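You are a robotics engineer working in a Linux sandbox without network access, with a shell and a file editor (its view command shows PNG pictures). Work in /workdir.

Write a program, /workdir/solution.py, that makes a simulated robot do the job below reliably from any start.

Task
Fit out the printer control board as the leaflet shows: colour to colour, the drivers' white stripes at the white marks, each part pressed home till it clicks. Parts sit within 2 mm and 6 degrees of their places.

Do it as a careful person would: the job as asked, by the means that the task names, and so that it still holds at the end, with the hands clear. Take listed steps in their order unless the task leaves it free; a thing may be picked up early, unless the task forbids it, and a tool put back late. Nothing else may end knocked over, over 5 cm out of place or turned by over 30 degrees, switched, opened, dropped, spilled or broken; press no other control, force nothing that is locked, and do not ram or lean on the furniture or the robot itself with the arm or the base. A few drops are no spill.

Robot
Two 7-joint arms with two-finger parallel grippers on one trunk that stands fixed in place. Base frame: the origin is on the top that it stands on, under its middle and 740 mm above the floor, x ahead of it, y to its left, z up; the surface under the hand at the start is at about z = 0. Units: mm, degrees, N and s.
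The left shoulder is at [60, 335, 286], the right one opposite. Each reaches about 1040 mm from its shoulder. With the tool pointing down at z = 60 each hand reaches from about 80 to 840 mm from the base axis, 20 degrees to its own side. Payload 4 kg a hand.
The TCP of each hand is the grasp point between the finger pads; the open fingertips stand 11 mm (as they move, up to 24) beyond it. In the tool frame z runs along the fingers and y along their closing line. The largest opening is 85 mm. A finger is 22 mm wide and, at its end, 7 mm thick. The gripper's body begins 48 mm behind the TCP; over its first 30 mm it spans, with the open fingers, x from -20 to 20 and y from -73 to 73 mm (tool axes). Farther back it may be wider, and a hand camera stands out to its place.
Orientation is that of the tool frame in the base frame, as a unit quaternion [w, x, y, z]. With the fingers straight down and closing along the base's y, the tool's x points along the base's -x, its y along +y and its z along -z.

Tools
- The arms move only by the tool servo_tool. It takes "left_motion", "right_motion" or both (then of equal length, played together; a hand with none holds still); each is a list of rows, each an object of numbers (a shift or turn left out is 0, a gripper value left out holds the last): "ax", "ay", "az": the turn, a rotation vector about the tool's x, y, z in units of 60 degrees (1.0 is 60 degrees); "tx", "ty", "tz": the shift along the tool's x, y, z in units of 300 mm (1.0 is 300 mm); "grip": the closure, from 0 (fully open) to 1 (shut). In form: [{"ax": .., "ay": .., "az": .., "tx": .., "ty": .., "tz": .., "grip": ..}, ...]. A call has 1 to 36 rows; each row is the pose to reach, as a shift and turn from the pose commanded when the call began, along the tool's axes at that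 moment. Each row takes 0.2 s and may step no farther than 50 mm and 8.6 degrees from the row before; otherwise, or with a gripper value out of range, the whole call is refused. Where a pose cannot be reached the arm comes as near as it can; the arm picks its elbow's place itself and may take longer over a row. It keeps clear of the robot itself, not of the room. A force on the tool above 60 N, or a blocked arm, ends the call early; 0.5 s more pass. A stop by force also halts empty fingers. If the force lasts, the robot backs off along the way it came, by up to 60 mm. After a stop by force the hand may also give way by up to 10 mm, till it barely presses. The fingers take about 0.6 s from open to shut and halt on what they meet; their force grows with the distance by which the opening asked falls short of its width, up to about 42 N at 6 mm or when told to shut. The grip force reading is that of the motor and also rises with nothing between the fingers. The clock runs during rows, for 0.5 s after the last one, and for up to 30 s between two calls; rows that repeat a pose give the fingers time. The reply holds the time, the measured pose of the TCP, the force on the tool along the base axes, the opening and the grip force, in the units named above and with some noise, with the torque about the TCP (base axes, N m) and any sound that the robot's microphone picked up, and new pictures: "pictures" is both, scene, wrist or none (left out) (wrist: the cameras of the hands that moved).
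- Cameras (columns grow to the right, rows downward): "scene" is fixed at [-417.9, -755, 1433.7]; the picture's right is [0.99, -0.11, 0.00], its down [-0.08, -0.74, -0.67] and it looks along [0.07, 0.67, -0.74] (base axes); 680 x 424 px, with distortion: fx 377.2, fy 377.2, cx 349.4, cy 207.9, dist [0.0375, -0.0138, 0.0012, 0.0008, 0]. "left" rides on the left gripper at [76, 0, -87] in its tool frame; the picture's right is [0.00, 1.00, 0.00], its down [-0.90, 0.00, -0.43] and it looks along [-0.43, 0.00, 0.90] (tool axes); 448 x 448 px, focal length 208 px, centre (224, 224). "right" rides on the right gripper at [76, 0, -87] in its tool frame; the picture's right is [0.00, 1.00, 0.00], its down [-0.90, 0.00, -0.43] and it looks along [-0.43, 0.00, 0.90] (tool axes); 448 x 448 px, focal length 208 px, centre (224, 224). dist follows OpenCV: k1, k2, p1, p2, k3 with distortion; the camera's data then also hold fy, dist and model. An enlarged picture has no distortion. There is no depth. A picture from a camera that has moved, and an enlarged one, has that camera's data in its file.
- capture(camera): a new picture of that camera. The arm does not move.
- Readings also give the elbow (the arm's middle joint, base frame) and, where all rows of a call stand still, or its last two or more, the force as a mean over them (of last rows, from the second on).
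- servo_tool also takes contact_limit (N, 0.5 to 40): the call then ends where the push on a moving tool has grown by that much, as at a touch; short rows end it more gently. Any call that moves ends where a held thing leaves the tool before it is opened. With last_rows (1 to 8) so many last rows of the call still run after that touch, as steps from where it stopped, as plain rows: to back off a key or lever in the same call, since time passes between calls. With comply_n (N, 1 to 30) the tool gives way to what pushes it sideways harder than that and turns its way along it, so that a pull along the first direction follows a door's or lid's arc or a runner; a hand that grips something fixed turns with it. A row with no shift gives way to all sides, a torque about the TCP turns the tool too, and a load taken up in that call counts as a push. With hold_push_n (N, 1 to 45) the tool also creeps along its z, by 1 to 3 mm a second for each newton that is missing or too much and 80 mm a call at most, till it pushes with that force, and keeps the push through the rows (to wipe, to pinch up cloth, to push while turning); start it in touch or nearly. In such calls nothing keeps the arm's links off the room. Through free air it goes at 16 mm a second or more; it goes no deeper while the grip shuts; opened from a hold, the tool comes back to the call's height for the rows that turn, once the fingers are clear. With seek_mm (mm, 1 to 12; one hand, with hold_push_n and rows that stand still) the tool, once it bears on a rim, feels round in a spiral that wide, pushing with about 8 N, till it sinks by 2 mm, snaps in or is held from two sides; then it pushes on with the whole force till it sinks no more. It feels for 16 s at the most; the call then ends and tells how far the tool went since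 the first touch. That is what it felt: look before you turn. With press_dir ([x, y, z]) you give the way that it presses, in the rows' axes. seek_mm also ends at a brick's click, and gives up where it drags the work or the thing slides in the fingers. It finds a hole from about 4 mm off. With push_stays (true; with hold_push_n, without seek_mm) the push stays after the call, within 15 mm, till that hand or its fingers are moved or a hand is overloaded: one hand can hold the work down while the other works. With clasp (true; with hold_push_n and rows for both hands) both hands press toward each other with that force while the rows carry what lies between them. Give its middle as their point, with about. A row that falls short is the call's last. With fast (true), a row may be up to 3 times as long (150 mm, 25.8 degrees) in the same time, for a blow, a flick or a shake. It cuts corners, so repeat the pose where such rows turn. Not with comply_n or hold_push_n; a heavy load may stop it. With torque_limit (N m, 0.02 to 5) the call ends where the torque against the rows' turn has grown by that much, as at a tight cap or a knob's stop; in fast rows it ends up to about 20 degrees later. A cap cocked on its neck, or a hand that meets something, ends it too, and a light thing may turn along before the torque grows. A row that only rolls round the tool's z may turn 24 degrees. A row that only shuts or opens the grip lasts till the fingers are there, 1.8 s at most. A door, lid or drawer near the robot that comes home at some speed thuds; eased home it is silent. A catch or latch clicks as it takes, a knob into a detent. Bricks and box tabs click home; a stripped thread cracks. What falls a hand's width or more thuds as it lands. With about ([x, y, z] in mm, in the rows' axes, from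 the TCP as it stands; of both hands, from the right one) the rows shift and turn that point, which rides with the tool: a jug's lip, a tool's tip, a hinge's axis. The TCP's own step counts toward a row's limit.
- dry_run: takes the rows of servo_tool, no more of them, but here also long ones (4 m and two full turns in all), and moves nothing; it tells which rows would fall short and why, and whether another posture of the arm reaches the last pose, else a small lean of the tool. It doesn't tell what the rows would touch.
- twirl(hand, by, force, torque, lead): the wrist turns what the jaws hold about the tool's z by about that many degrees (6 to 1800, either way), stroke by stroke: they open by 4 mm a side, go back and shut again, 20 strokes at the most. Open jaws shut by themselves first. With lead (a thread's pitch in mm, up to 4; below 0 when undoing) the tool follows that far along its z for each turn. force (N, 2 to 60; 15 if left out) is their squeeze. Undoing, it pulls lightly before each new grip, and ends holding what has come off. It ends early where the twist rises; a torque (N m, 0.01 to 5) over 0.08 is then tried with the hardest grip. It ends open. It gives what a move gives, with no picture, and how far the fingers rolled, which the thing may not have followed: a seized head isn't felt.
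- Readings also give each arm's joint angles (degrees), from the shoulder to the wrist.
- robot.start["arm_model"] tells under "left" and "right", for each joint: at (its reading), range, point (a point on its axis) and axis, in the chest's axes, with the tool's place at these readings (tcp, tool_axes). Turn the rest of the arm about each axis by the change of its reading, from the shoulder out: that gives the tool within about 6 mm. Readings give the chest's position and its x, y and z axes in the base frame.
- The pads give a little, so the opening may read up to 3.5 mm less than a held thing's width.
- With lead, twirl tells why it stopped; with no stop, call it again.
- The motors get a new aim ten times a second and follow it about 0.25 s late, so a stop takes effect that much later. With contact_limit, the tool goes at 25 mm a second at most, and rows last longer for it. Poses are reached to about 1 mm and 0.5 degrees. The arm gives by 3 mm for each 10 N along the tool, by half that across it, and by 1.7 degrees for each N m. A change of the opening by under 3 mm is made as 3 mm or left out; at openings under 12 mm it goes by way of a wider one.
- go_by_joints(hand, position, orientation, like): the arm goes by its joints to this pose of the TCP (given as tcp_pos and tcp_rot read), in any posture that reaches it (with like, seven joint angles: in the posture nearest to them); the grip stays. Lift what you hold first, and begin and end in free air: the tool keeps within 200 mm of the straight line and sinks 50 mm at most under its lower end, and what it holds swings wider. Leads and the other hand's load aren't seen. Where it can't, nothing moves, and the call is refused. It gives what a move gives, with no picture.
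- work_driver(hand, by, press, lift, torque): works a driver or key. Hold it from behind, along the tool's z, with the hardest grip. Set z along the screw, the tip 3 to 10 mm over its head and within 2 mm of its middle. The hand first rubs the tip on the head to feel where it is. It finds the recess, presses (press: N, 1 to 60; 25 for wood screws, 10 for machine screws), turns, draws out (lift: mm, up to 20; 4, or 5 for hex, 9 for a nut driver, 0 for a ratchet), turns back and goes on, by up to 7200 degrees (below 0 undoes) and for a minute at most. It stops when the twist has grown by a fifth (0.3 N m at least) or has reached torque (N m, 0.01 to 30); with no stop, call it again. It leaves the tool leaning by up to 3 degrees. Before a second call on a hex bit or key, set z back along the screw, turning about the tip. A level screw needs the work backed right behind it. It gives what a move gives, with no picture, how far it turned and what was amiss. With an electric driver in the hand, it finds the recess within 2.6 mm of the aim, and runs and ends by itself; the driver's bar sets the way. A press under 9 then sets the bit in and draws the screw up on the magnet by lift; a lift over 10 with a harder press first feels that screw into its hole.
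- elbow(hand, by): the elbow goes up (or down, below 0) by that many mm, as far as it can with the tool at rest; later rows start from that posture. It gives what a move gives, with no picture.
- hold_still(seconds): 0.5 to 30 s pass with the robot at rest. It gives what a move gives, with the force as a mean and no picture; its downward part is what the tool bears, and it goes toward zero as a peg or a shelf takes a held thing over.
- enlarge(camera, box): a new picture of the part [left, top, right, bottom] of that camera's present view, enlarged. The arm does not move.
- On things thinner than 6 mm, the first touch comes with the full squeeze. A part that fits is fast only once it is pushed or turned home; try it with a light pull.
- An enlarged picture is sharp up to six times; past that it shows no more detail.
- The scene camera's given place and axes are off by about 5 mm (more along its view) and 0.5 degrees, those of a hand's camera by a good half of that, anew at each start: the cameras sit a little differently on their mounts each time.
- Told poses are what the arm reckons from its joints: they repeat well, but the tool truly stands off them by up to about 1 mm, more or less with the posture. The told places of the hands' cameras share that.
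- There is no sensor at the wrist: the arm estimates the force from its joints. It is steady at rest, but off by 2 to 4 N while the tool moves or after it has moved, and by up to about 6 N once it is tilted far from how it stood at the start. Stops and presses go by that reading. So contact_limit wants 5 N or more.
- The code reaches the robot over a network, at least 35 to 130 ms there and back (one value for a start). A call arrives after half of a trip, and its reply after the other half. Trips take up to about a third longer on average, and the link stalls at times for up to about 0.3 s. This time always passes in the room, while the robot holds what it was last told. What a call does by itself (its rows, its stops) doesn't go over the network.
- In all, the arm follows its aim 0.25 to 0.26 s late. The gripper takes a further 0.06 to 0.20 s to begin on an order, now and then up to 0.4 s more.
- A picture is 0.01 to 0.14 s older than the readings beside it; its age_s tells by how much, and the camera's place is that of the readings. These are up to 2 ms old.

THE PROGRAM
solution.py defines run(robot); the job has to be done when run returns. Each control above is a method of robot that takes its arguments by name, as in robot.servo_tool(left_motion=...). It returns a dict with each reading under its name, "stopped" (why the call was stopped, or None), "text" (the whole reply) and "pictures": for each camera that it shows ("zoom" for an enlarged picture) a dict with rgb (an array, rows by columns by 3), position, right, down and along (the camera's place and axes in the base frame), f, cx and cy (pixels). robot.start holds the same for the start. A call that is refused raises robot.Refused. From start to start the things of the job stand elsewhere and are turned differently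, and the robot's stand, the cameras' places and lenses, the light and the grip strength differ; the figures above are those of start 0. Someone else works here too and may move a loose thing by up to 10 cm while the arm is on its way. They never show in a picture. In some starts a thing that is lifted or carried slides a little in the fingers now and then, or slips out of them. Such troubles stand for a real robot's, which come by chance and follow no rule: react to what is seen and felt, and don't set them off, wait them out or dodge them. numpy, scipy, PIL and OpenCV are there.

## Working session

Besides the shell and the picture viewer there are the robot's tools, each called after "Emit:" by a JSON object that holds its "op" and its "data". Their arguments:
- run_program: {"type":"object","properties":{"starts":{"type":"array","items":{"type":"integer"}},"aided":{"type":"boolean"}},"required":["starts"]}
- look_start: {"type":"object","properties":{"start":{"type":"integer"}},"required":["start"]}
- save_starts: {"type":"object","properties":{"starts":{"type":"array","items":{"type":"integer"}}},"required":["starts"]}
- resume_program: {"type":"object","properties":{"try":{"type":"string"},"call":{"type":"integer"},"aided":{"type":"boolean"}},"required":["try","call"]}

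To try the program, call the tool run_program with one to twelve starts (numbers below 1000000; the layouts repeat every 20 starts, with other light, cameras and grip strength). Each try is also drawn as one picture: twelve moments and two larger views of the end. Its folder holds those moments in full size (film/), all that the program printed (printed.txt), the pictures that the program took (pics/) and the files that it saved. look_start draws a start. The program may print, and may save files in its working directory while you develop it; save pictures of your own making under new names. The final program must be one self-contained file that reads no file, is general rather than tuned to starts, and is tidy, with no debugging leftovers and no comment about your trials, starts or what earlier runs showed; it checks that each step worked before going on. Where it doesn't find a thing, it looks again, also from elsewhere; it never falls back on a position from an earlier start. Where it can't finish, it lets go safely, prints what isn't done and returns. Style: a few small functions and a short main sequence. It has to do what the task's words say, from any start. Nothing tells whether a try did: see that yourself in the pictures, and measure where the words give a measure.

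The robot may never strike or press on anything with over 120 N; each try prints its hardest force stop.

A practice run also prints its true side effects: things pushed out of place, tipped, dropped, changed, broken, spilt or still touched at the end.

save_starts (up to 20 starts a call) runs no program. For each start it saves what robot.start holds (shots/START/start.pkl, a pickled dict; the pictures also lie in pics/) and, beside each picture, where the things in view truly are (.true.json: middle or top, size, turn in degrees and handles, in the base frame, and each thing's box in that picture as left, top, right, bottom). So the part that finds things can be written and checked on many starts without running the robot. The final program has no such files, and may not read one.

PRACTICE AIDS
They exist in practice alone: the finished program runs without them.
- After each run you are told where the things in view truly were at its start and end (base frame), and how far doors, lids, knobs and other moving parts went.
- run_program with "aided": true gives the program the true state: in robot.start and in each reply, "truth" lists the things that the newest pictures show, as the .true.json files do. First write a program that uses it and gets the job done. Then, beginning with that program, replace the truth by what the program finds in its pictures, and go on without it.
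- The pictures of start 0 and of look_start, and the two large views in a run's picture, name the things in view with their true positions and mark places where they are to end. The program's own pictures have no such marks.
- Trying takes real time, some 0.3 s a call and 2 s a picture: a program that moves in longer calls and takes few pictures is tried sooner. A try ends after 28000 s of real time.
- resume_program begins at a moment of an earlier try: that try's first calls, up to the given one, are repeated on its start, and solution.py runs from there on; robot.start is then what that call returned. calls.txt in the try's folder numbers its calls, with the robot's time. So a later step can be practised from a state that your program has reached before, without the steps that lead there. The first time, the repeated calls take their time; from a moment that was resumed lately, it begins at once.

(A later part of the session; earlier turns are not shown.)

```bash
cd /workdir && cat src/h_work.py
```

```text
# ---------------------------------------------------------------- handling the parts

FIRM_PUSH, HARD_PUSH = 28, 53  # N: with the part in the fingers; with the fingertips on top of it


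def look_down(bench, arm, point, yaw, radius, opening):
    """An enlarged picture of a point from close above it, with the hand turned to this yaw if it can be."""
    T = arm.over(tool_pose(point, yaw))
    bench.make_room(arm)
    if arm.awkwardness(T) < np.inf and clearance(hand_boxes(opening), T, bench.bodies())[0] > 8 and arm.reaches(T):
        bench.go(arm, T, opening)
    else:
        bench.go_look(arm, point, 175, range(-45, 46, 15))
    return arm.zoom(point, radius)


def locate(bench, part, T, view, span):
    """The part's pose in this view, near T and at that height, and how well its edges match."""
    view = bench.blocked(view, part)
    far = search(part.shape, T, view, span, np.arange(-2, 3) * 35 / part.radius)
    far = shifted(far, view.on_plane(view.project(apply(far, part.middle)), apply(T, part.middle)[2]) - apply(far, part.middle))
    fits = [fit(part.shape, start, [view], (2, 2, 0.05, 0.05, 0.05, 4)) for start in (T, far)]
    fits = [(found, edge_match(part.shape, found, [view])) for found in fits]
    return max(fits, key=lambda found: found[1] - gap(found[0], T)[0] / span / 12)


def wrong_way_round(bench, part, T, view):
    return bench.likeness(part, T @ part.twin, view) > bench.likeness(part, T, view) + 0.04


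def confirm(bench, grasp):
    """Look at the part once more with the hand that is to take it, and set the grasp by that picture."""
    arm, part = grasp.arm, grasp.part
    view = look_down(bench, arm, part.centre(), yaw_of(part.T @ grasp.G), part.radius + 22, grasp.opening)
    T, match = locate(bench, part, part.T, view, 8)
    if match < 0.35 or bench.likeness(part, T, view) < 0.42:
        part.lose(part.centre())
        raise Setback(f"the {part.name} is not where it was")
    if wrong_way_round(bench, part, T, view):
        part.T = T @ part.twin
        raise Setback(f"the {part.name} lies the other way round")
    part.T = T
    track_trays(bench, view)
    grasp = Grasp(arm, part, grasp.facing, T, grasp.goal, grasp.final, bench.bodies(part))
    if grasp.cost == np.inf:
        raise Setback(f"the fingers have no room at the {part.name}")
    return grasp


def lower(arm, T, beyond=0):
    """Go down to T, or so far beyond it, till something is touched; gives the height left over T."""
    for limit in (6, 9):
        if (arm.aim - T)[2, 3] > 9:
            arm.move(shifted(T, 7 * UP), step=5, contact_limit=limit + 3)
        if (arm.aim - T)[2, 3] < 9:
            arm.move(shifted(T, -beyond * UP), step=1.5, settle=1, contact_limit=limit)
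        if (arm.tool - T)[2, 3] < 1.5 or limit == 9:
            return (arm.tool - T)[2, 3]
        arm.move(shifted(arm.aim, 3 * UP))


def rise(arm):
    arm.move(shifted(arm.aim, 12 * UP), step=6)
    arm.move(arm.over(arm.aim), step=20)


def pick(bench, grasp):
    """Take the part and lift it clear."""
    arm, part, T = grasp.arm, grasp.part, grasp.start @ grasp.G
    bench.go(arm, arm.over(T), grasp.opening)
    if abs(arm.width - grasp.opening) > 1.5:
        arm.grip(grasp.opening)
    height = lower(arm, T, 2 * grasp.touch)
    if height < 1.5:
        if grasp.touch or arm.reply["stopped"]:
            arm.move(shifted(arm.aim, ((T - arm.aim)[2, 3] + max(height + 1.2, 0.3)) * UP), settle=1)
        arm.grip(0)
        if -4 < arm.width - grasp.width < 1.5:
            arm.grasp, arm.held = grasp, inv(shifted(T, (arm.tool - T)[2, 3] * UP)) @ grasp.start
            part.T = None
            rise(arm)
            return check_lift(bench, arm)
        arm.grip(grasp.opening)
    rise(arm)
    raise Setback(f"the fingers missed the {part.name}")


def check_lift(bench, arm):
    """The part is to be in the fingers, and the tray or board in which it stuck is to have stayed on the table."""
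    arm.check_hold()
    part = arm.grasp.part
    for shape, T in bench.trays + [(BOARD, bench.board)]:
        if clearance(part.shape.boxes, arm.grasp.start, [(shape.boxes, T)])[0] < -2 and not stands_at(bench, shape, T, arm.wide()):
            raise Setback(f"the {part.name} is jammed in its holder")


def release(arm):
    """Ease off the push, open the fingers a little and rise."""
    grasp, arm.grasp = arm.grasp, None
    arm.move(shifted(arm.tool, -0.8 * UP), step=2, settle=1)
    arm.grip(grasp.width + 5)
    rise(arm)


def set_down(bench, arm, T):
    """Lay the held part down at this pose and let go."""
    part = arm.grasp.part
    bench.go(arm, arm.over(T @ inv(arm.held)))
    if any(gap(T, holder)[0] < 8 for holder in bench.holders(part)):
        T = aim_at_holder(bench, arm, T)
    height = lower(arm, T @ inv(arm.held), 3)
    arm.check_hold()
    if height > 4:
        bench.barred.append((part.shape.boxes, arm.tool @ arm.held))
        rise(arm)
        raise Setback(f"something is in the way of the {part.name}")
    part.T, part.last_seen = T, apply(T, part.middle)
    if part.doubtful or np.abs(T[2, :3]).max() < 0.99:
        part.lose(part.last_seen)
    release(arm)


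def aim_at_holder(bench, arm, T):
    """Bring the held part close over the holder near T; gives its pose in there."""
    part = arm.grasp.part
    for height in (part.travel + 12, part.travel + 2):
        arm.check_hold()
        view = arm.zoom(T[:3, 3] + (arm.tool @ arm.held - T)[:3, 3] / 2, 55)
        track_held(arm, view)
        track_trays(bench, view)
        T = min(bench.holders(part), key=lambda holder: sum(gap(T, holder)))
        lower(arm, shifted(T, height * UP) @ inv(arm.held))
    return T


def track_held(arm, view):
    """Measure the part in the fingers; it is taken to have slid only where the picture clearly says so."""
    part = arm.grasp.part
    ray, across = unit(apply(arm.tool @ arm.held, part.middle) - view.T[:3, 3]), arm.tool[:3, 1]
    axes = np.linalg.qr(np.c_[across, ray, np.cross(across, ray)])[0]

    def best(slides):
        """Of the slides (out of the fingers, round the pads, unlikeliness) the one that matches best, refined."""
        poses = [(arm.tool @ pose((0, 0, out), (0, turn, 0)) @ arm.held, price) for out, turn, price in slides]
        poses.sort(key=lambda tried: tried[1] - edge_match(part.shape, tried[0], [view]))
        poses = [(fit(part.shape, T, [view], (0.5, 0.3, 1, 2, 0.7, 0.7), axes=axes, reaches=(3, 2, 2)), price) for T, price in poses[:3]]
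        return max(((edge_match(part.shape, T, [view]) - price, inv(arm.tool) @ T) for T, price in poses), key=lambda found: found[0])

    match, held = max(best([(0, 0, 0)]), best([(out, 0, 0.1) for out in np.arange(-3, 9.1, 0.33)]), key=lambda found: found[0])
    if match > 0.2 and (held - arm.held)[2, 3] > 1.6:
        held = best([(out, turn, (out - 3) ** 2 / 50 + turn ** 2 / 300) for out in range(1, 8) for turn in range(-8, 9)])[1]
    if match > 0.2:
        arm.held = held


def hang_lower(arm, by):
    """The held part was felt to hang so much lower than believed; of such poses take the one that suits a picture."""
    part, ahead = arm.grasp.part, unit(np.cross(arm.tool[:3, 1], UP))
    T = arm.tool @ pose((0, 0, -by / arm.tool[2, 2])) @ arm.held
    view = arm.zoom(apply(T, part.middle), max(48, 1.2 * part.radius))
    x = max(np.arange(-4, 4.1, 0.25), key=lambda x: edge_match(part.shape, shifted(T, x * ahead), [view]) - abs(x) / 40)
    arm.held = inv(arm.tool) @ shifted(T, x * ahead)


def take_aim(bench, arm, span):
    """Measure the held part and the board in one picture; True if the board is about where it was."""
    part = arm.grasp.part
    arm.check_hold()
    view = arm.zoom((apply(arm.tool @ arm.held, part.middle) + apply(bench.board @ part.seat, part.middle)) / 2, max(48, 1.2 * part.radius))
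    track_held(arm, view)
    return track_board(bench, view, span)


def push(bench, arm, rest, limit, depth):
    """Press straight down, yielding sideways, till the part clicks, the force is reached or the tool has sunk so deep."""
    floor = arm.tool[2, 3] - depth
    for _ in range(40):
        force = arm.force - rest
        if bench.clicked() or force[2] > limit or arm.tool[2, 3] < floor:
            return
        arm.send([shifted(arm.aim, (*np.clip(0.2 * force[:2], -1, 1), -np.clip((limit - force[2]) / 4, 1, 2.5)))] * 2)
        if arm.reply["stopped"]:
            return


def holds_fast(bench, arm, rest):
    """Draw the held part back a little; if it clicks or pulls at the board, it is in its socket and goes down again."""
    down = arm.tool
    arm.move(shifted(down, 4 * UP), step=4, settle=2)
    fast = bench.clicked() or (arm.force - rest)[2] < -6
    if fast:
        arm.move(down, step=2)
    return fast


def hover(bench, arm, seat):
    """Bring the held part over its seat (given in the board's frame), wherever the board now stands."""
    for _ in range(4):
        if arm.awkwardness(bench.board @ seat @ inv(arm.held)) == np.inf:
            break
        bench.go(arm, arm.over(bench.board @ seat @ inv(arm.held)))
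        if not take_aim(bench, arm, 8):
            look_for_board(bench, arm, [bench.board[:3, 3]] * 3)
        elif gap(arm.tool, arm.over(bench.board @ seat @ inv(arm.held)))[0] < 12:
            return
    raise Setback(f"the {arm.grasp.part.name} cannot be brought to its place")


def insert(bench, arm, seat):
    """Set the held part into its seat and push it in."""
    grasp, part = arm.grasp, arm.grasp.part

    def at(height):
        return shifted(bench.board @ seat, height * UP) @ inv(arm.held)

    hover(bench, arm, seat)
    for tries, (x, y) in enumerate(((0, 0), (0, 0), (0.9, 0), (-0.9, 0), (0, 0.9), (0, -0.9))):
        if clearance(hand_sweep(grasp.width, grasp.width + 4), at(grasp.spare + 1.5), bench.bodies(part))[0] < 0:
            raise Setback(f"the fingers have no room at the place of the {part.name}")
        if lower(arm, at(part.travel + 4)) > 1.5:
            arm.move(shifted(arm.aim, 4 * UP))
        if not take_aim(bench, arm, 2.5):
            hover(bench, arm, seat)
            lower(arm, at(part.travel + 4))
        offset = np.r_[unit(arm.tool[:2, 1]) @ [[y, -x], [x, y]], 0]
        arm.move(shifted(at(part.travel + 2), offset), settle=1, contact_limit=10)
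        rest = arm.force
        arm.move(shifted(at(-1.5), offset), step=1.5, contact_limit=7)
        push(bench, arm, rest, 11 + 3 * tries, part.travel + 3)
        arm.check_hold()
        height = (arm.tool - at(0))[2, 3]
        if height < max(part.travel, 3):
            push(bench, arm, rest, FIRM_PUSH, max(height, 0) + 1)
            height = (arm.tool - at(0))[2, 3]
        if height < -4 and not bench.clicked():
            break
        if bench.clicked() or height < (part.travel - 2.2 if part.travel else 3) or holds_fast(bench, arm, rest):
            part.inserted, part.proud = True, max(1.5, height)
            return release(arm)
        if height > part.travel + 1.2:
            hang_lower(arm, min(height - max(part.travel, 1.5), 6))
    rise(arm)
    raise Setback(f"the {part.name} does not go in")


def check_seat(bench, arm, part, yaw):
    """Look whether the part stands in its place, the right way round; if not, it counts as loose again."""
    part.proud *= not bench.clicked()
    view = look_down(bench, arm, apply(bench.board @ part.seat, part.middle), yaw, part.radius + 30, 0)
    if not track_board(bench, view, 4):
        look_for_board(bench, arm, [bench.board[:3, 3]] * 3)
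        raise Setback("the control board has moved")
    seat = bench.part_pose(part)
    T, match = (seat, 1) if bench.clicked() else locate(bench, part, seat, view, 3)
    distance, angle = gap(T, seat)
    if match < 0.3:
        part.lose(seat[:3, 3])
    elif wrong_way_round(bench, part, T, view):
        part.inserted, part.T = False, T @ part.twin
    elif distance > 2.5 + 0.4 * part.proud or angle > 6:
        part.unseat(T)
    if not part.inserted:
        raise Setback(f"the {part.name} is not in its place")


def press_home(bench, part):
    """Press on the part with the shut fingertips till it clicks."""
    arm, on_top = presses(bench, part)[0]
    part.failures.append((arm, bench.board @ on_top))
    check_seat(bench, arm, part, yaw_of(bench.board @ on_top))
    T = bench.board @ on_top
    bench.go(arm, arm.over(T), 0)
    rest = arm.force
    if lower(arm, shifted(T, (part.proud + 3) * UP), part.proud + 5) < 1.5:
        push(bench, arm, rest, HARD_PUSH, part.proud + 5)
    height = (arm.tool - T)[2, 3]
    part.proud = np.clip(height, 0, part.travel + 2)
    arm.move(shifted(T, 15 * UP), step=6)
    rise(arm)
    if height < -4 and not bench.clicked():
        part.lose(T[:3, 3])
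        raise Setback(f"the place of the {part.name} is empty")


def carry(bench, grasp):
    """Take the part and bring it to the grasp's goal; where that fails, lay it back."""
    arm, part, seat = grasp.arm, grasp.part, inv(bench.board) @ grasp.goal
    part.failures.append((arm, grasp.start @ grasp.G))
    bench.make_room(arm)
    if not (arm.reaches(grasp.start @ grasp.G) and arm.reaches(grasp.goal @ grasp.G)):
        raise Setback(f"the {arm.side} arm does not reach the {part.name}")
    grasp = confirm(bench, grasp)
    try:
        pick(bench, grasp)
        insert(bench, arm, seat) if grasp.final else set_down(bench, arm, grasp.goal)
        part.failures.pop()
    finally:
        let_go(bench, arm)
        if part.T is None and not part.inserted and np.linalg.norm((part.last_seen - (bench.board @ part.seat)[:3, 3])[:2]) < 30:
            part.inserted, part.proud = True, part.travel / 2  # it may have fallen into its place


def let_go(bench, arm):
    """Whatever the hand still holds goes back to where it was taken."""
    for _ in range(3):
        with contextlib.suppress(Setback, bench.robot.Refused):
            if arm.grasp:
                arm.check_hold()
                arm.grasp.part.doubtful = True
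                set_down(bench, arm, arm.grasp.start)
    if arm.grasp:
        lower(arm, shifted(arm.aim, -arm.aim[2, 3] * UP))
        arm.grasp.part.lose(arm.tool[:3, 3])
        release(arm)


def drag_clear(bench, part):
    """Where the fingers have no room round a part, draw it under the shut fingertips to where it lies freer."""
    for arm, T, way in drags(bench, part):
        if arm.reaches(T):
            bench.go(arm, arm.over(T), 0)
            if lower(arm, T, 3) < 3:
                arm.move(shifted(arm.aim, way), step=3, hold_push_n=5, press_dir=(-T[2, :3]).tolist())
            part.lose(part.centre() + way)
            return rise(arm)
    raise Setback(f"there is no way to take the {part.name}")


def advance(bench, part):
    """Take the part one step further, from wherever it now is."""
    arm = next((arm for arm in bench.arms if not arm.parked), bench.arms[0])
    if not part.inserted:
        if part.T is None:
            find_part(bench, part)
        grasp = plan(bench, part)
        part.stuck += not grasp
        if grasp:
            carry(bench, grasp)
        elif part.stuck % 2:
            part.lose(part.centre())
        else:
            drag_clear(bench, part)
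    elif bench.clicked():
        check_seat(bench, arm, part, yaw_of(arm.tool))
        part.done = True
    else:
        press_home(bench, part)
        part.presses += 1
        if not bench.clicked() and part.presses % 2 == 0:
            part.unseat(shifted(bench.board @ part.seat, part.proud * UP))


def fit_part(bench, part):
    for _ in range(30):
        with contextlib.suppress(Setback, bench.robot.Refused):
            advance(bench, part)
        if part.done:
            return
        if part.vain_searches == 4:
            break
    raise Setback(f"the {part.name} could not be fitted")


def persist(bench, tries, step, *arguments):
    """Run a step, again after each setback."""
    for left in reversed(range(tries)):
        try:
            return step(bench, *arguments)
        except Setback:
            if not left:
                raise


def run(robot):
    bench = Bench(robot)
    try:
        survey(bench)
        for part in bench.parts:
            fit_part(bench, part)
    except (Setback, robot.Refused) as setback:
        print(f"Stopped: {setback}. Not fitted:", ", ".join(part.name for part in bench.parts if not part.done))
    for arm in bench.arms:
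        try:
            arm.park(bench.bodies())
        except (Setback, robot.Refused):
            rise(arm)
```

```bash
cd /workdir && cat src/g_bench.py
```

```text
# ---------------------------------------------------------------- what stands on the bench

TABLE = (np.array([[(-1500, -1500, -400), (1500, 1500, 0.0)]]), np.eye(4))
SURROUNDS = 190  # how far round a place one look searches


class Bench:
    """The arms and all that is known of the things around them."""

    def __init__(self, robot):
        self.robot = robot
        self.board, self.trays, self.scenery = None, [], []
        self.looked, self.barred = [], []  # tool poses of past looks; bodies where nothing could be laid down
        self.arms = [Arm(robot, side, self.scenery) for side in ("left", "right")]
        self.parts = leaflet_parts()
        self.chance = np.random.default_rng(0)

    def part_pose(self, part):
        for arm in self.arms:
            if arm.grasp and arm.grasp.part is part:
                return arm.tool @ arm.held
        return shifted(self.board @ part.seat, part.proud * UP) if part.inserted else part.T

    def missing(self):
        return [part for part in self.parts if self.part_pose(part) is None]

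    def clicked(self):
        """Is one part more fast on the board than the finished ones?"""
        return sum(arm.clicks for arm in self.arms) > sum(part.done for part in self.parts)

    def seats(self, part):
        return [self.board @ part.seat @ turn for turn in part.turns]

    def holders(self, part):
        """The poses of a fuse in the holders of its tray."""
        return [T @ pose((x, y, HOLDER - part.travel)) @ turn for shape, T in self.trays for x, y in FUSE_HOLDERS for turn in part.turns
                if shape is TRAYS[1] and part.kind == "fuse"]

    def bodies(self, without=None):
        things = [(part.shape.boxes, self.part_pose(part)) for part in self.parts if part is not without]
        things += [(BOARD.boxes, self.board)] + [(shape.boxes, T) for shape, T in self.trays]
        return [TABLE] + self.scenery + [(boxes, T) for boxes, T in things if T is not None]

    def make_room(self, arm):
        self.arms[arm is self.arms[0]].park(self.bodies())

    def go(self, arm, T, opening=None):
        self.make_room(arm)
        arm.travel(T, self.bodies(arm.grasp and arm.grasp.part), None if arm.grasp else opening)

    def go_look(self, arm, target, distance, leans, unlike=(), above=10):
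        """Take the camera to look at a target, from a side unlike that of the given tool poses."""
        def merit(T):
            return min([gap(T, other)[1] for other in unlike] + [110]) / 25 - arm.awkwardness(T) - gap(T, arm.tool)[1] / 300

        self.make_room(arm)
        poses = [arm.viewpoint(target, distance, yaw, lean, above) for yaw in range(0, 360, 15) for lean in leans]
        poses = (T for T in sorted(poses, key=merit, reverse=True)
                 if merit(T) > -np.inf and clearance(hand_boxes(85), T, self.bodies())[0] > 9)
        for T in itertools.islice(poses, 12):
            if arm.reaches(T):
                return self.go(arm, T, 85)
        raise Setback(f"the {arm.side} arm finds no place to look from")

    def nearer_arm(self, point):
        return min(self.arms, key=lambda arm: abs(np.linalg.norm((point - arm.shoulder)[:2]) - 380))

    def blocked(self, view, without=None):
        """The view, knowing what stands in the way of a part (or, with none, of the board)."""
        skipped = [TABLE[0]] + [BOARD.boxes] * (without is None)
        view.blockers = [body for body in self.bodies(without) if not any(body[0] is boxes for boxes in skipped)]
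        return view

    def mask(self, view, part):
        """Two layers: the part's colour, and the pixels that count since no other known thing explains them."""
        known = view.paint(BOARD, self.board, colour=part.colour)
        for other in self.parts:
            T = self.part_pose(other)
            if other is not part and T is not None and view.pixel_size(T[:3, 3]) * view.f > other.radius:
                known |= view.paint(other.shape, T, colour="any")
        counts = view.clear * (1 - cv2.dilate(known, np.ones((5, 5))))
        return np.dstack([view.mask(part.colour) * counts, counts]).astype(np.float32)

    def likeness(self, part, T, view):
        return likeness(part, T, [view], [self.mask(view, part)])


def level(T, z=0):
    """The pose set upright at the height z."""
    return pose((*T[:2, 3], z), (0, 0, yaw_of(T @ DOWN)))


def look_for_board(bench, arm, places, rough=False):
    """Find the board afresh: from where the hand is, else from high over these places."""
    for place in [None] + places:
        if place is not None:
            bench.go_look(arm, place, 400, (0, -15), [arm.tool])
        score, B = spot_board(arm.wide())
        if score > 0.25:
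            bench.board = B
            if rough or sight_board(bench, arm, 20, np.arange(-6, 6.1, 1.5), (0,))[1] > 0.45:
                return
    raise Setback("the control board is not to be seen")


def sight_board(bench, arm, span, turns, depths):
    """Measure the whole board in one picture; gives its pose in the camera's frame and how well it matched."""
    view = bench.blocked(arm.zoom(apply(bench.board, (0, 0, PCB)), 100))
    B = search(BOARD, bench.board, view, span, turns, depths=depths)
    B = fit(BOARD, B, [view], (5, 5, 5, 2, 2, 2), reaches=(4, 3, 2, 2, 2))
    match = edge_match(BOARD, B, [view])
    if match > 0.45:
        bench.board = level(B)
    return inv(view.T) @ B, match


def track_board(bench, view, span):
    """Correct the board's pose by what this view shows of it; True if it matches."""
    B = fit(BOARD, search(BOARD, bench.board, bench.blocked(view), span), [view], (2, 2, 0.7, 0.05, 0.05, 0.5), level(bench.board))
    found = edge_match(BOARD, B, [view]) > 0.3
    if found:
        bench.board = B
    return found


def track_trays(bench, view):
    """Correct the trays' poses by what this view shows of them."""
    for i, (shape, T) in enumerate(bench.trays):
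        view.blockers = [body for body in bench.blocked(view).blockers if body[0] is not shape.boxes]
        if len(view.outline(shape, T)[0]) < 30:
            continue
        near, far = (fit(shape, start, [view], (spread, spread, 0.05, 0.02, 0.02, 0.4), T, reaches=(7, 5, 3, 2))
                     for start, spread in ((T, 1.5), (search(shape, T, view, 7), 5)))
        found = far if edge_match(shape, far, [view]) > edge_match(shape, near, [view]) + 0.1 else near
        if edge_match(shape, found, [view]) > 0.3:
            bench.trays[i] = shape, found


def stands_at(bench, shape, T, view):
    """Does the view show this tray or board flat on the table, about at T?"""
    view.blockers = [body for body in bench.bodies() if body[0] is not shape.boxes and body is not TABLE]
    return edge_match(shape, fit(shape, search(shape, T, view, 10), [view], (3, 3, 0.5, 0.3, 0.3, 2)), [view]) > 0.3


def hand_eye(sightings, board):
    """The camera's mount and the board's pose that agree best with the board as seen from several tool poses."""
    marks = np.array([(x, y, 20) for x in (-50, 50) for y in (-50, 50)])

    def solution(x):
        return MOUNT @ pose(x[:3], x[3:6]), board @ pose(x[6:9], x[9:])

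    def misses(x):
        mount, B = solution(x)
        seen = [apply(tool @ mount @ T, marks) - apply(B, marks) for tool, T in sightings]
        return np.r_[np.ravel(seen) / 0.5, x[:3] / [3, 3, 8], x[3:6] / 0.4, x[8] / 0.1, x[9:11] / 0.1]

    mount, board = solution(least_squares(misses, np.zeros(12), loss="soft_l1").x)
    return mount, level(board)


def calibrate(bench, arm):
    """Find how the camera sits on the hand; gives wide views taken on the way."""
    sightings, views, misses = [], [], 0
    while len(sightings) < 5:
        centre, distance = apply(bench.board, (0, 0, PCB)), (320, 320, 210, 210, 170)[len(sightings)]
        bench.go_look(arm, centre, distance, (-15, 0, 15), bench.looked[-3:])
        bench.looked.append(arm.tool)
        span, turns = (8, (0,)) if sightings else (20, np.arange(-6, 6.1, 1.5))
        seen, match = sight_board(bench, arm, span, turns, np.arange(-18, 19, 4.5))
        if match > 0.45:
            sightings.append((arm.tool, seen))
            views += [(arm.tool, arm.wide())] if distance > 200 else []
        elif misses < 6:
            look_for_board(bench, arm, [centre], rough=True)
            sightings, misses = [], misses + 1
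        else:
            raise Setback("the control board cannot be measured")
    arm.mount, bench.board = hand_eye(sightings, bench.board)
    for tool, view in views:
        view.T = tool @ arm.mount
    return [view for _, view in views]


def survey(bench):
    """Find the board, calibrate both hands on it, and find the leaflet and the trays."""
    first = [arm.view(arm.lens) for arm in bench.arms]
    score, bench.board = max((spot_board(view) for view in first), key=lambda found: found[0])
    if score < 0.3:
        between_hands = sum(arm.home[:3, 3] for arm in bench.arms) * [0.4, 0.4, 0]
        bench.board = None
        look_for_board(bench, bench.nearer_arm(between_hands), [between_hands + (0, y, 0) for y in (0, 0, 150, -150)], rough=True)
    views = [view for arm in bench.arms for view in persist(bench, 4, calibrate, arm)]
    for arm, view in zip(bench.arms, first):
        view.T = view.T @ inv(MOUNT) @ arm.mount
    for _ in range(4):
        leaflet = spot_leaflet(first + views, bench.board[:3, 3])
        bench.trays = tell_trays(*spot_trays(first + views, bench.board[:3, 3]))
        if leaflet and len(bench.trays) == 2:
            break
        arm = bench.nearer_arm(bench.board[:3, 3])
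        bench.go_look(arm, bench.board[:3, 3], 450, (-15, 0, 15), [arm.tool])
        views.append(arm.wide())
    bench.scenery += [leaflet] if leaflet else []
    for _ in range(2):
        if bench.missing():
            identify(bench, [persist(bench, 3, look_around, apply(T, (0, 0, 12))) for _, T in bench.trays])


def look_around(bench, centre):
    """Look at a place from two sides, and closely at all unexplained colour; gives the place and the views by side."""
    arm, stations = bench.nearer_arm(centre), []
    for _ in range(2):
        bench.go_look(arm, centre, 270, (-20,), bench.looked[-2:], above=16)
        bench.looked.append(arm.tool)
        wide = arm.wide()
        forget_moved(bench, wide, centre)
        wide.blockers = []
        stations.append([wide] + close_ups(bench, arm, wide, centre))
    renew_trays(bench, [views[0] for views in stations], centre)
    return centre, stations


def renew_trays(bench, views, centre):
    """Take a tray to have moved where these views show it clearly better at another place near by."""
    for found, (i, (shape, old)) in itertools.product(spot_trays(views, centre)[0], enumerate(bench.trays)):
        T = min((found, found @ pose(turn=(0, 0, 180))), key=lambda T: gap(T, old)[1])
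        if gap(T, old)[0] < 150 and edge_match(shape, T, views) > max(0.4, edge_match(shape, old, views) + 0.2):
            bench.trays[i] = shape, T


def forget_moved(bench, view, centre):
    for part in bench.parts:
        if part.T is not None and np.linalg.norm(part.centre() - centre) < SURROUNDS and bench.blocked(view, part).shows(
                apply(part.T, part.body)).all():
            cover = Glimpse(view, bench.mask(view, part), part.centre(), part.radius).overlap(part.shape, part.T)[8:13, 8:13].max()
            if cover < 0.2 and edge_match(part.shape, search(part.shape, part.T, view, 4), [view]) < 0.45:
                part.lose(part.centre())


def close_ups(bench, arm, wide, centre):
    zooms = []
    for part in {part.colour: part for part in bench.missing()}.values():
        radius = max(24, 1.3 * part.radius)
        blurred = cv2.GaussianBlur(bench.mask(wide, part)[..., 0], (0, 0), radius / 6 / wide.pixel_size(centre))
        points = wide.on_plane(cv2.connectedComponentsWithStats((blurred > 0.13).astype(np.uint8))[3][1:], 14)
        seat = apply(bench.board @ part.seat, part.middle)
        points = np.vstack([seat, points]) if np.linalg.norm(seat - centre) < 90 else points
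        for point in points[wide.shows(points) & (np.linalg.norm(points - centre, axis=1) < SURROUNDS)][:8]:
            if not any(frames(zoom, point, radius) and zoom.pixel_size(point) < radius / 70 for zoom in zooms):
                zooms.append(arm.zoom(point, radius))
    return zooms


def frames(view, point, radius):
    return view.inside(view.project(point), radius / view.pixel_size(point))


def sightings_of(bench, part, turns, centre, stations):
    """(score, pose, part, views) for each spot of the part's colour that one look shows."""
    masks = {view: bench.mask(view, part) for views in stations for view in views}
    floors = [TABLE, (BOARD.boxes[:2], bench.board)] + [(shape.boxes[:1], T) for shape, T in bench.trays]
    for spot in colour_spots([[(v, masks[v][..., 0].copy()) for v in views] for views in stations], centre, SURROUNDS, part.radius):
        views = [min((v for v in views if frames(v, spot, part.radius)), key=lambda v: v.pixel_size(spot), default=views[0])
                 for views in stations]
        yield *recognise(part, spot, views, [masks[view] for view in views], turns, floors), part, views


def identify(bench, looks):
    """Try each missing part at each spot of its colour, first as it would rest, then at any turn; the best matches win."""
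    for turns, enough in ((resting_turns, 0.6), (any_turns, 0.54)):
        found = [seen for part in bench.missing() for look in looks for seen in sightings_of(bench, part, turns(part), *look)]
        for score, T, part, views in sorted(found, key=lambda seen: -seen[0]):
            if score > enough and part.T is None and all(
                    np.linalg.norm(apply(T, part.middle) - other.centre()) > 9 for other in bench.parts if other.T is not None):
                part.T = laid_down(bench, part, T, views)


def laid_down(bench, part, T, views):
    """The pose set square on its face and on the level that carries it, where it is near to that."""
    centre, face = apply(T, part.middle), np.round(T[2, :3])
    if np.abs(face).sum() != 1 or face @ T[2, :3] < np.cos(np.radians(6)):
        return T
    T = nudged(T, np.r_[0, 0, 0, np.degrees(np.cross(T[:3, :3] @ face, UP))], centre)
    holders = [apply(B, box.mean(0)) for shape, B in bench.trays if shape is TRAYS[1] for box in shape.boxes[1:]]
    in_holder = any(np.linalg.norm((holder - centre)[:2]) < 3 for holder in holders)
    drop = np.array([HOLDER - part.travel] if in_holder else [0, 8, PCB]) - apply(T, corners(part.shape.boxes))[:, 2].min()
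    if np.abs(drop).min() > 2.5:
        return T
    return fit(part.shape, shifted(T, min(drop, key=abs) * UP), views, (2, 2, 0.02, 0.02, 0.02, 3))


def find_part(bench, part):
    """Look where the part was last, then at the trays and the board, then round about."""
    places = [] if part.last_seen is None else [part.last_seen]
    places += [apply(T, (0, 0, 12)) for T in [T for _, T in bench.trays] + [bench.board]]
    around = [places[0] + (x, y, 0) for x, y in ((0, 200), (0, -200), (-100, 0))]
    for place in places[:1] + places + around:
        try:
            identify(bench, [look_around(bench, place)])
        except Setback:
            continue
        if part.T is not None:
            return
    part.vain_searches += 1
    raise Setback(f"the {part.name} is not to be seen")
```

```bash
cd /workdir && cat dev/dbg.py dev/dbg2.py dev/dbg3.py; cat dev/ed.py; ls runs | tail -15
```

```text
import json, pickle, time, builtins
np.set_printoptions(precision=2,suppress=True,linewidth=170)
_log=open('log.txt','w')
def log(*a): builtins.print(*a,file=_log,flush=True)
_n=[0]
def save(name,v,*things):
    _n[0]+=1; name=f'{_n[0]:03d}_'+name.replace(' ','_')
    pickle.dump(dict(v.__dict__,soft=None,hsv=None,clear=None,ridges=None,extra=LAST.pop('extra',None),things=[T for s,T in things]),open(name+'.pkl','wb'))
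    im=cv2.resize(np.ascontiguousarray(v.rgb[:,:,::-1]),None,fx=2,fy=2,interpolation=cv2.INTER_CUBIC)
    for (s,T),c in zip(things,[(255,0,255),(0,255,255),(255,255,0)]*9):
        for u in v.outline(s,T)[1]: cv2.circle(im,tuple(np.round((u*2+.5)*16).astype(int)),18,c,-1,cv2.LINE_AA,4)
    cv2.imwrite(name+'.jpg',im); return name
_play=Arm.play
def play(self,poses,opening=None,**o):
    ok=_play(self,poses,opening,**o)
    if not ok and not o: log('PLAY FAILED',self.side,station(poses[-1]),station(self.tool),self.joints,self.force)
    return ok
Arm.play=play
_sw=Arm.swing
def sw(self,*a):
    j=self.joints; ok=_sw(self,*a); log('  swing',self.side,np.array(a).round(),ok,j.round()); return ok
Arm.swing=sw
_rd=Arm.read; ELB={}; LAST={}
def rd(self,reply):
    _rd(self,reply); ELB.setdefault(self.side,[]).append(np.r_[self.elbow,self.joints,self.tool[:3,3]]); LAST['t']=reply['t']
    if reply.get('stopped') and 'as much as was asked' not in str(reply['stopped']): log('    STOPPED',reply['stopped'],'t',reply['t'])
    if reply.get('heard'): log('    HEARD',reply['heard'],'t',reply['t'])
Arm.read=rd
def elbows():
    for k,v in ELB.items(): log('elbow',k,np.min(v,0)[:10].round(),np.max(v,0)[:10].round())
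def _sb(self,*a): Exception.__init__(self,*a); log('SETBACK',*a,'t',LAST['t'])
Setback.__init__=_sb
def state(bench): return dict(board=bench.board,trays=[(TRAYS.index(s),T) for s,T in bench.trays],scenery=bench.scenery,parts={p.name:p.T for p in bench.parts},mounts=[a.mount for a in bench.arms],sags=[0,0])
_id=identify
def identify(bench,looks):
    miss=bench.missing(); t=time.process_time()
    _n[0]+=1; pickle.dump(dict(state(bench),looks=[(c,[[dict(v.__dict__,soft=None,hsv=None,clear=None,ridges=None) for v in s] for s in st]) for c,st in looks]),open(f'{_n[0]:03d}_look.pkl','wb'))
    _id(bench,looks)
    log('identify',_n[0],[(c.round(),[len(s) for s in st]) for c,st in looks],'%.0fs'%(time.process_time()-t),'missing',[p.name for p in bench.missing()])
    for p in miss:
        if p.T is not None: log('    found',p.name,p.centre().round(1),'up',p.T[2,:3],'yaw %.0f'%np.degrees(np.arctan2(p.T[1,0],p.T[0,0])))
_rec=recognise
def recognise(part,point,*a):
    r=_rec(part,point,*a)
    if r[0]>.45: log('      try',part.name,point.round(),'%.2f'%r[0])
    return r
_sib=sight_board
def sight_board(b,a,*k): r=_sib(b,a,*k); log('  sight',a.side,'%.2f'%r[1],station(b.board@DOWN)[:4]); return r


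def _wrap(name, before=None, after=None):
    f=globals()[name]
    def g(*a,**k):
        s=before(*a,**k) if before else None
        r=f(*a,**k)
        if after: after(r,s,*a,**k)
        return r
    globals()[name]=g
def off(A,B): D=inv(A)@B; return np.r_[D[:3,3],turn_of(D)].round(1)+0
def show(g): return f"{g.arm.side:5} {'final' if g.final else 'REST '} cost {g.cost:.2f} axis {g.axis} open+{g.opening-g.width:.0f} touch {int(g.touch)} start {station(g.start@g.G).round()[:6]+0} goal {station(g.goal@g.G).round()[:6]+0}"
T0=time.time()
def _fp(b,p): LAST['part']=p; log('==',p.name,'t',LAST['t'],'real %.0f'%(time.time()-T0)); pickle.dump(state(b),open(f"state_{b.parts.index(p):02d}.pkl",'wb'))
_wrap('fit_part',_fp)
_wrap('plan',lambda *a: time.time(),lambda r,s,b,p: log(' plan',show(r) if r else 'NO WAY','%.0fs'%(time.time()-s)))
def _loc(r,s,b,p,T,v,span): log('  locate',save('loc '+p.name,v,(p.shape,r[0]),(BOARD,b.board),*b.trays),off(T,r[0]),'match %.2f like %.2f'%(r[1],b.likeness(p,r[0],v)),'twin %.2f'%b.likeness(p,r[0]@p.twin,v))
_wrap('locate',None,_loc)
_wrap('track_trays',lambda b,v: list(b.trays),lambda r,s,b,v: [log('  tray',off(x[1],y[1])[[0,1,5]]) for x,y in zip(s,b.trays) if x[1] is not y[1]])
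_wrap('track_trays',None,lambda r,s,b,v: 'held' in LAST and log('  holder',save('hold',v,LAST.pop('held'),*b.trays)))
_wrap('spot_leaflet',None,lambda r,s,*a: log('leaflet',r and [apply(r[1],c).round()[:2] for c in corners(r[0])[[1,5]]]))
_wrap('lower',None,lambda r,s,arm,T,*a: log('  lower %.1f'%r,(arm.tool-T)[:2,3].round(1),'stop' if arm.reply['stopped'] else ''))
_wrap('drag_clear',None,lambda r,s,b,p: log('  DRAGGED to',p.last_seen))
_wrap('pick',None,lambda r,s,b,g: log('  picked w %.1f of %.1f'%(g.arm.width,g.width)))
def _th(r,s,arm,v):
    p=arm.grasp.part; log('  held',(apply(arm.held,p.middle)-apply(s,p.middle)).round(1)+0,turn_of(arm.held@inv(s)).round(1)+0,'match %.2f'%edge_match(p.shape,arm.tool@arm.held,[v]),'w',arm.width); LAST['held']=(p.shape,arm.tool@arm.held); LAST['extra']=dict(name=p.name,tool=arm.tool,prior=s,width=arm.grasp.width,mount=arm.mount)
_wrap('track_held',lambda arm,v: arm.held,_th)
_wrap('hang_lower',lambda arm,by: arm.held,lambda r,s,arm,by: log('  HANG %.1f'%by,(arm.held-s)[:3,3].round(1)))
def _tb(r,s,b,v,span):
    n=save('aim',v,(BOARD,b.board),LAST.pop('held')) if 'held' in LAST else ''
    log('  board',n,r,off(s,b.board)[[0,1,2,5]],'match %.2f'%edge_match(BOARD,b.board,[v]))
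_wrap('track_board',lambda b,v,s: b.board,_tb)
def _pu(r,s,b,arm,rest,limit,depth):
    p=LAST["part"]
    h=(arm.tool@arm.held)[2,3]-p.seat[2,3] if arm.grasp else arm.tool[2,3]-p.seat[2,3]-p.top-tip_length(0)
    log('  push',limit,'from %.1f'%(h+s[0]-arm.tool[2,3]),s[1].round(),'to %.1f'%h,(arm.force-rest).round(),'clicked' if b.clicked() else '','w',arm.width)
_wrap('push',lambda b,arm,rest,*a: (arm.tool[2,3],arm.force-rest),_pu)
_wrap('wrong_way_round',None,lambda r,s,b,p,T,v: (r or len(p.turns)==1 and p.inserted) and log('  way round',save('way '+p.name,v,(p.shape,T)),r,'%.2f %.2f'%(b.likeness(p,T,v),b.likeness(p,T@p.twin,v))))
_adv=advance
def advance(b,p):
    try: _adv(b,p)
    except b.robot.Refused as e: log('REFUSED',e); raise
_run=run
def run(robot):
    try: _run(robot)
    finally:
        elbows(); log('END t',LAST['t'],'real %.0f'%(time.time()-T0))
        L=open('log.txt').read(); print('setbacks',L.count('SETBACK'),'refused',L.count('REFUSED'),'snaps',L.count('snap'),'gave up',L.count('GAVE UP'),L.splitlines()[-1])
def _sa(r,s,b,shape,T,v):
    m=[edge_match(shape,fit(shape,search(shape,shifted(T,z*UP),v,10),[v],(3,3,.5,.3,.3,2)),[v]) for z in (0,20,45)]
    log('  STANDS',r,save('stands',v,(shape,T)),'board' if shape is BOARD else 'tray',np.round(m,2),'points',len(v.outline(shape,T)[0]))
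_wrap('stands_at',None,_sa)


cv2.setNumThreads(1)
TRUTH={}; CUR={}
def tname(p): return {'driver':p.colour+' stepper driver','heatsink':p.colour+' heat sink','radio module':'radio module','fan bridge':'fan bridge'}.get(p.kind,p.name)
class Proxy:
    def __init__(s,r): s.r=r; s.start=r.start; s.Refused=r.Refused; s.note(r.start); s.spent={}
    def note(s,reply):
        for t in reply.get('truth') or []:
            t=dict({'yaw':0,'tilt':0},**t); o=TRUTH.get(t['name']); c=np.array(t['centre'])
            if o and t['name']!=CUR.get('name') and (np.abs(c-o['centre']).max()>2.5 or (abs(wrap(t['yaw']-o['yaw']))>4 and t['tilt']<45)):
                log('    MOVED',t['name'],o['centre'],o['yaw'],o['tilt'],'->',t['centre'],t['yaw'],t['tilt'],'t',o['t'],reply.get('t'))
            TRUTH[t['name']]=dict(t,t=reply.get('t'))
    def __getattr__(s,k):
        f=getattr(s.r,k)
        def g(**a):
            t=time.time(); r=f(**a); e=s.spent.setdefault(k,[0,0]); e[0]+=1; e[1]+=time.time()-t; s.note(r); return r
        return g
def terr(p,T,frame=np.eye(4)):
    t=TRUTH.get(tname(p))
    return '' if not t else f"TRUE {((np.array(t['centre'])-apply(T,p.middle))@frame[:3,:3]).round(1)+0} yaw {t['yaw']:.0f} tilt {t['tilt']}/{np.degrees(np.arccos(np.clip(T[2,2],-1,1))):.0f}"
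def _th3(r,s,arm,v):
    p=arm.grasp.part
    if TRUTH: log('       ',terr(p,arm.tool@arm.held,arm.tool)); LAST['extra']['truth']=TRUTH.get(tname(p))
_wrap('track_held',None,_th3)
_wrap('locate',None,lambda r,s,b,p,*a: TRUTH and log('       ',terr(p,r[0])))
_fit3=fit_part; _adv3=advance
def advance(b,p):
    CUR['n']+=1
    if CUR['n']>14 or time.time()-T0>9000: raise KeyError
    _adv3(b,p)
def fit_part(b,p):
    CUR.update(name=tname(p),n=0)
    try: _fit3(b,p)
    except (Setback,KeyError): log('GAVE UP',p.name,'clicked',b.clicked()); b.arms[0].clicks+=sum(q.done for q in b.parts)-sum(a.clicks for a in b.arms)
_run3=run
def run(robot):
    robot=Proxy(robot)
    try: _run3(robot)
    finally: log('spent',{k:(v[0],round(v[1])) for k,v in robot.spent.items()},'cpu %.0f'%time.process_time(),'rss',__import__('resource').getrusage(0).ru_maxrss//1024)
def sub(p,*pairs):
    p='/workdir/src/'+p if '/' not in p else p
    s=open(p).read()
    for a,b in pairs:
        assert a in s,(p,a)
        s=s.replace(a,b)
    open(p,'w').write(s)
def cut(p,a,b,new):
    p='/workdir/src/'+p if '/' not in p else p
    s=open(p).read(); i=s.index(a); j=s.index(b,i) if b else len(s); open(p,'w').write(s[:i]+new+s[j:])
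028_start63
028_start64
028_start66
028_start67
028_start69
029_start1010
029_start1011
029_start1012
029_start1013
029_start1014
029_start1015
029_start1016
029_start1017
029_start1018
029_start1019
```

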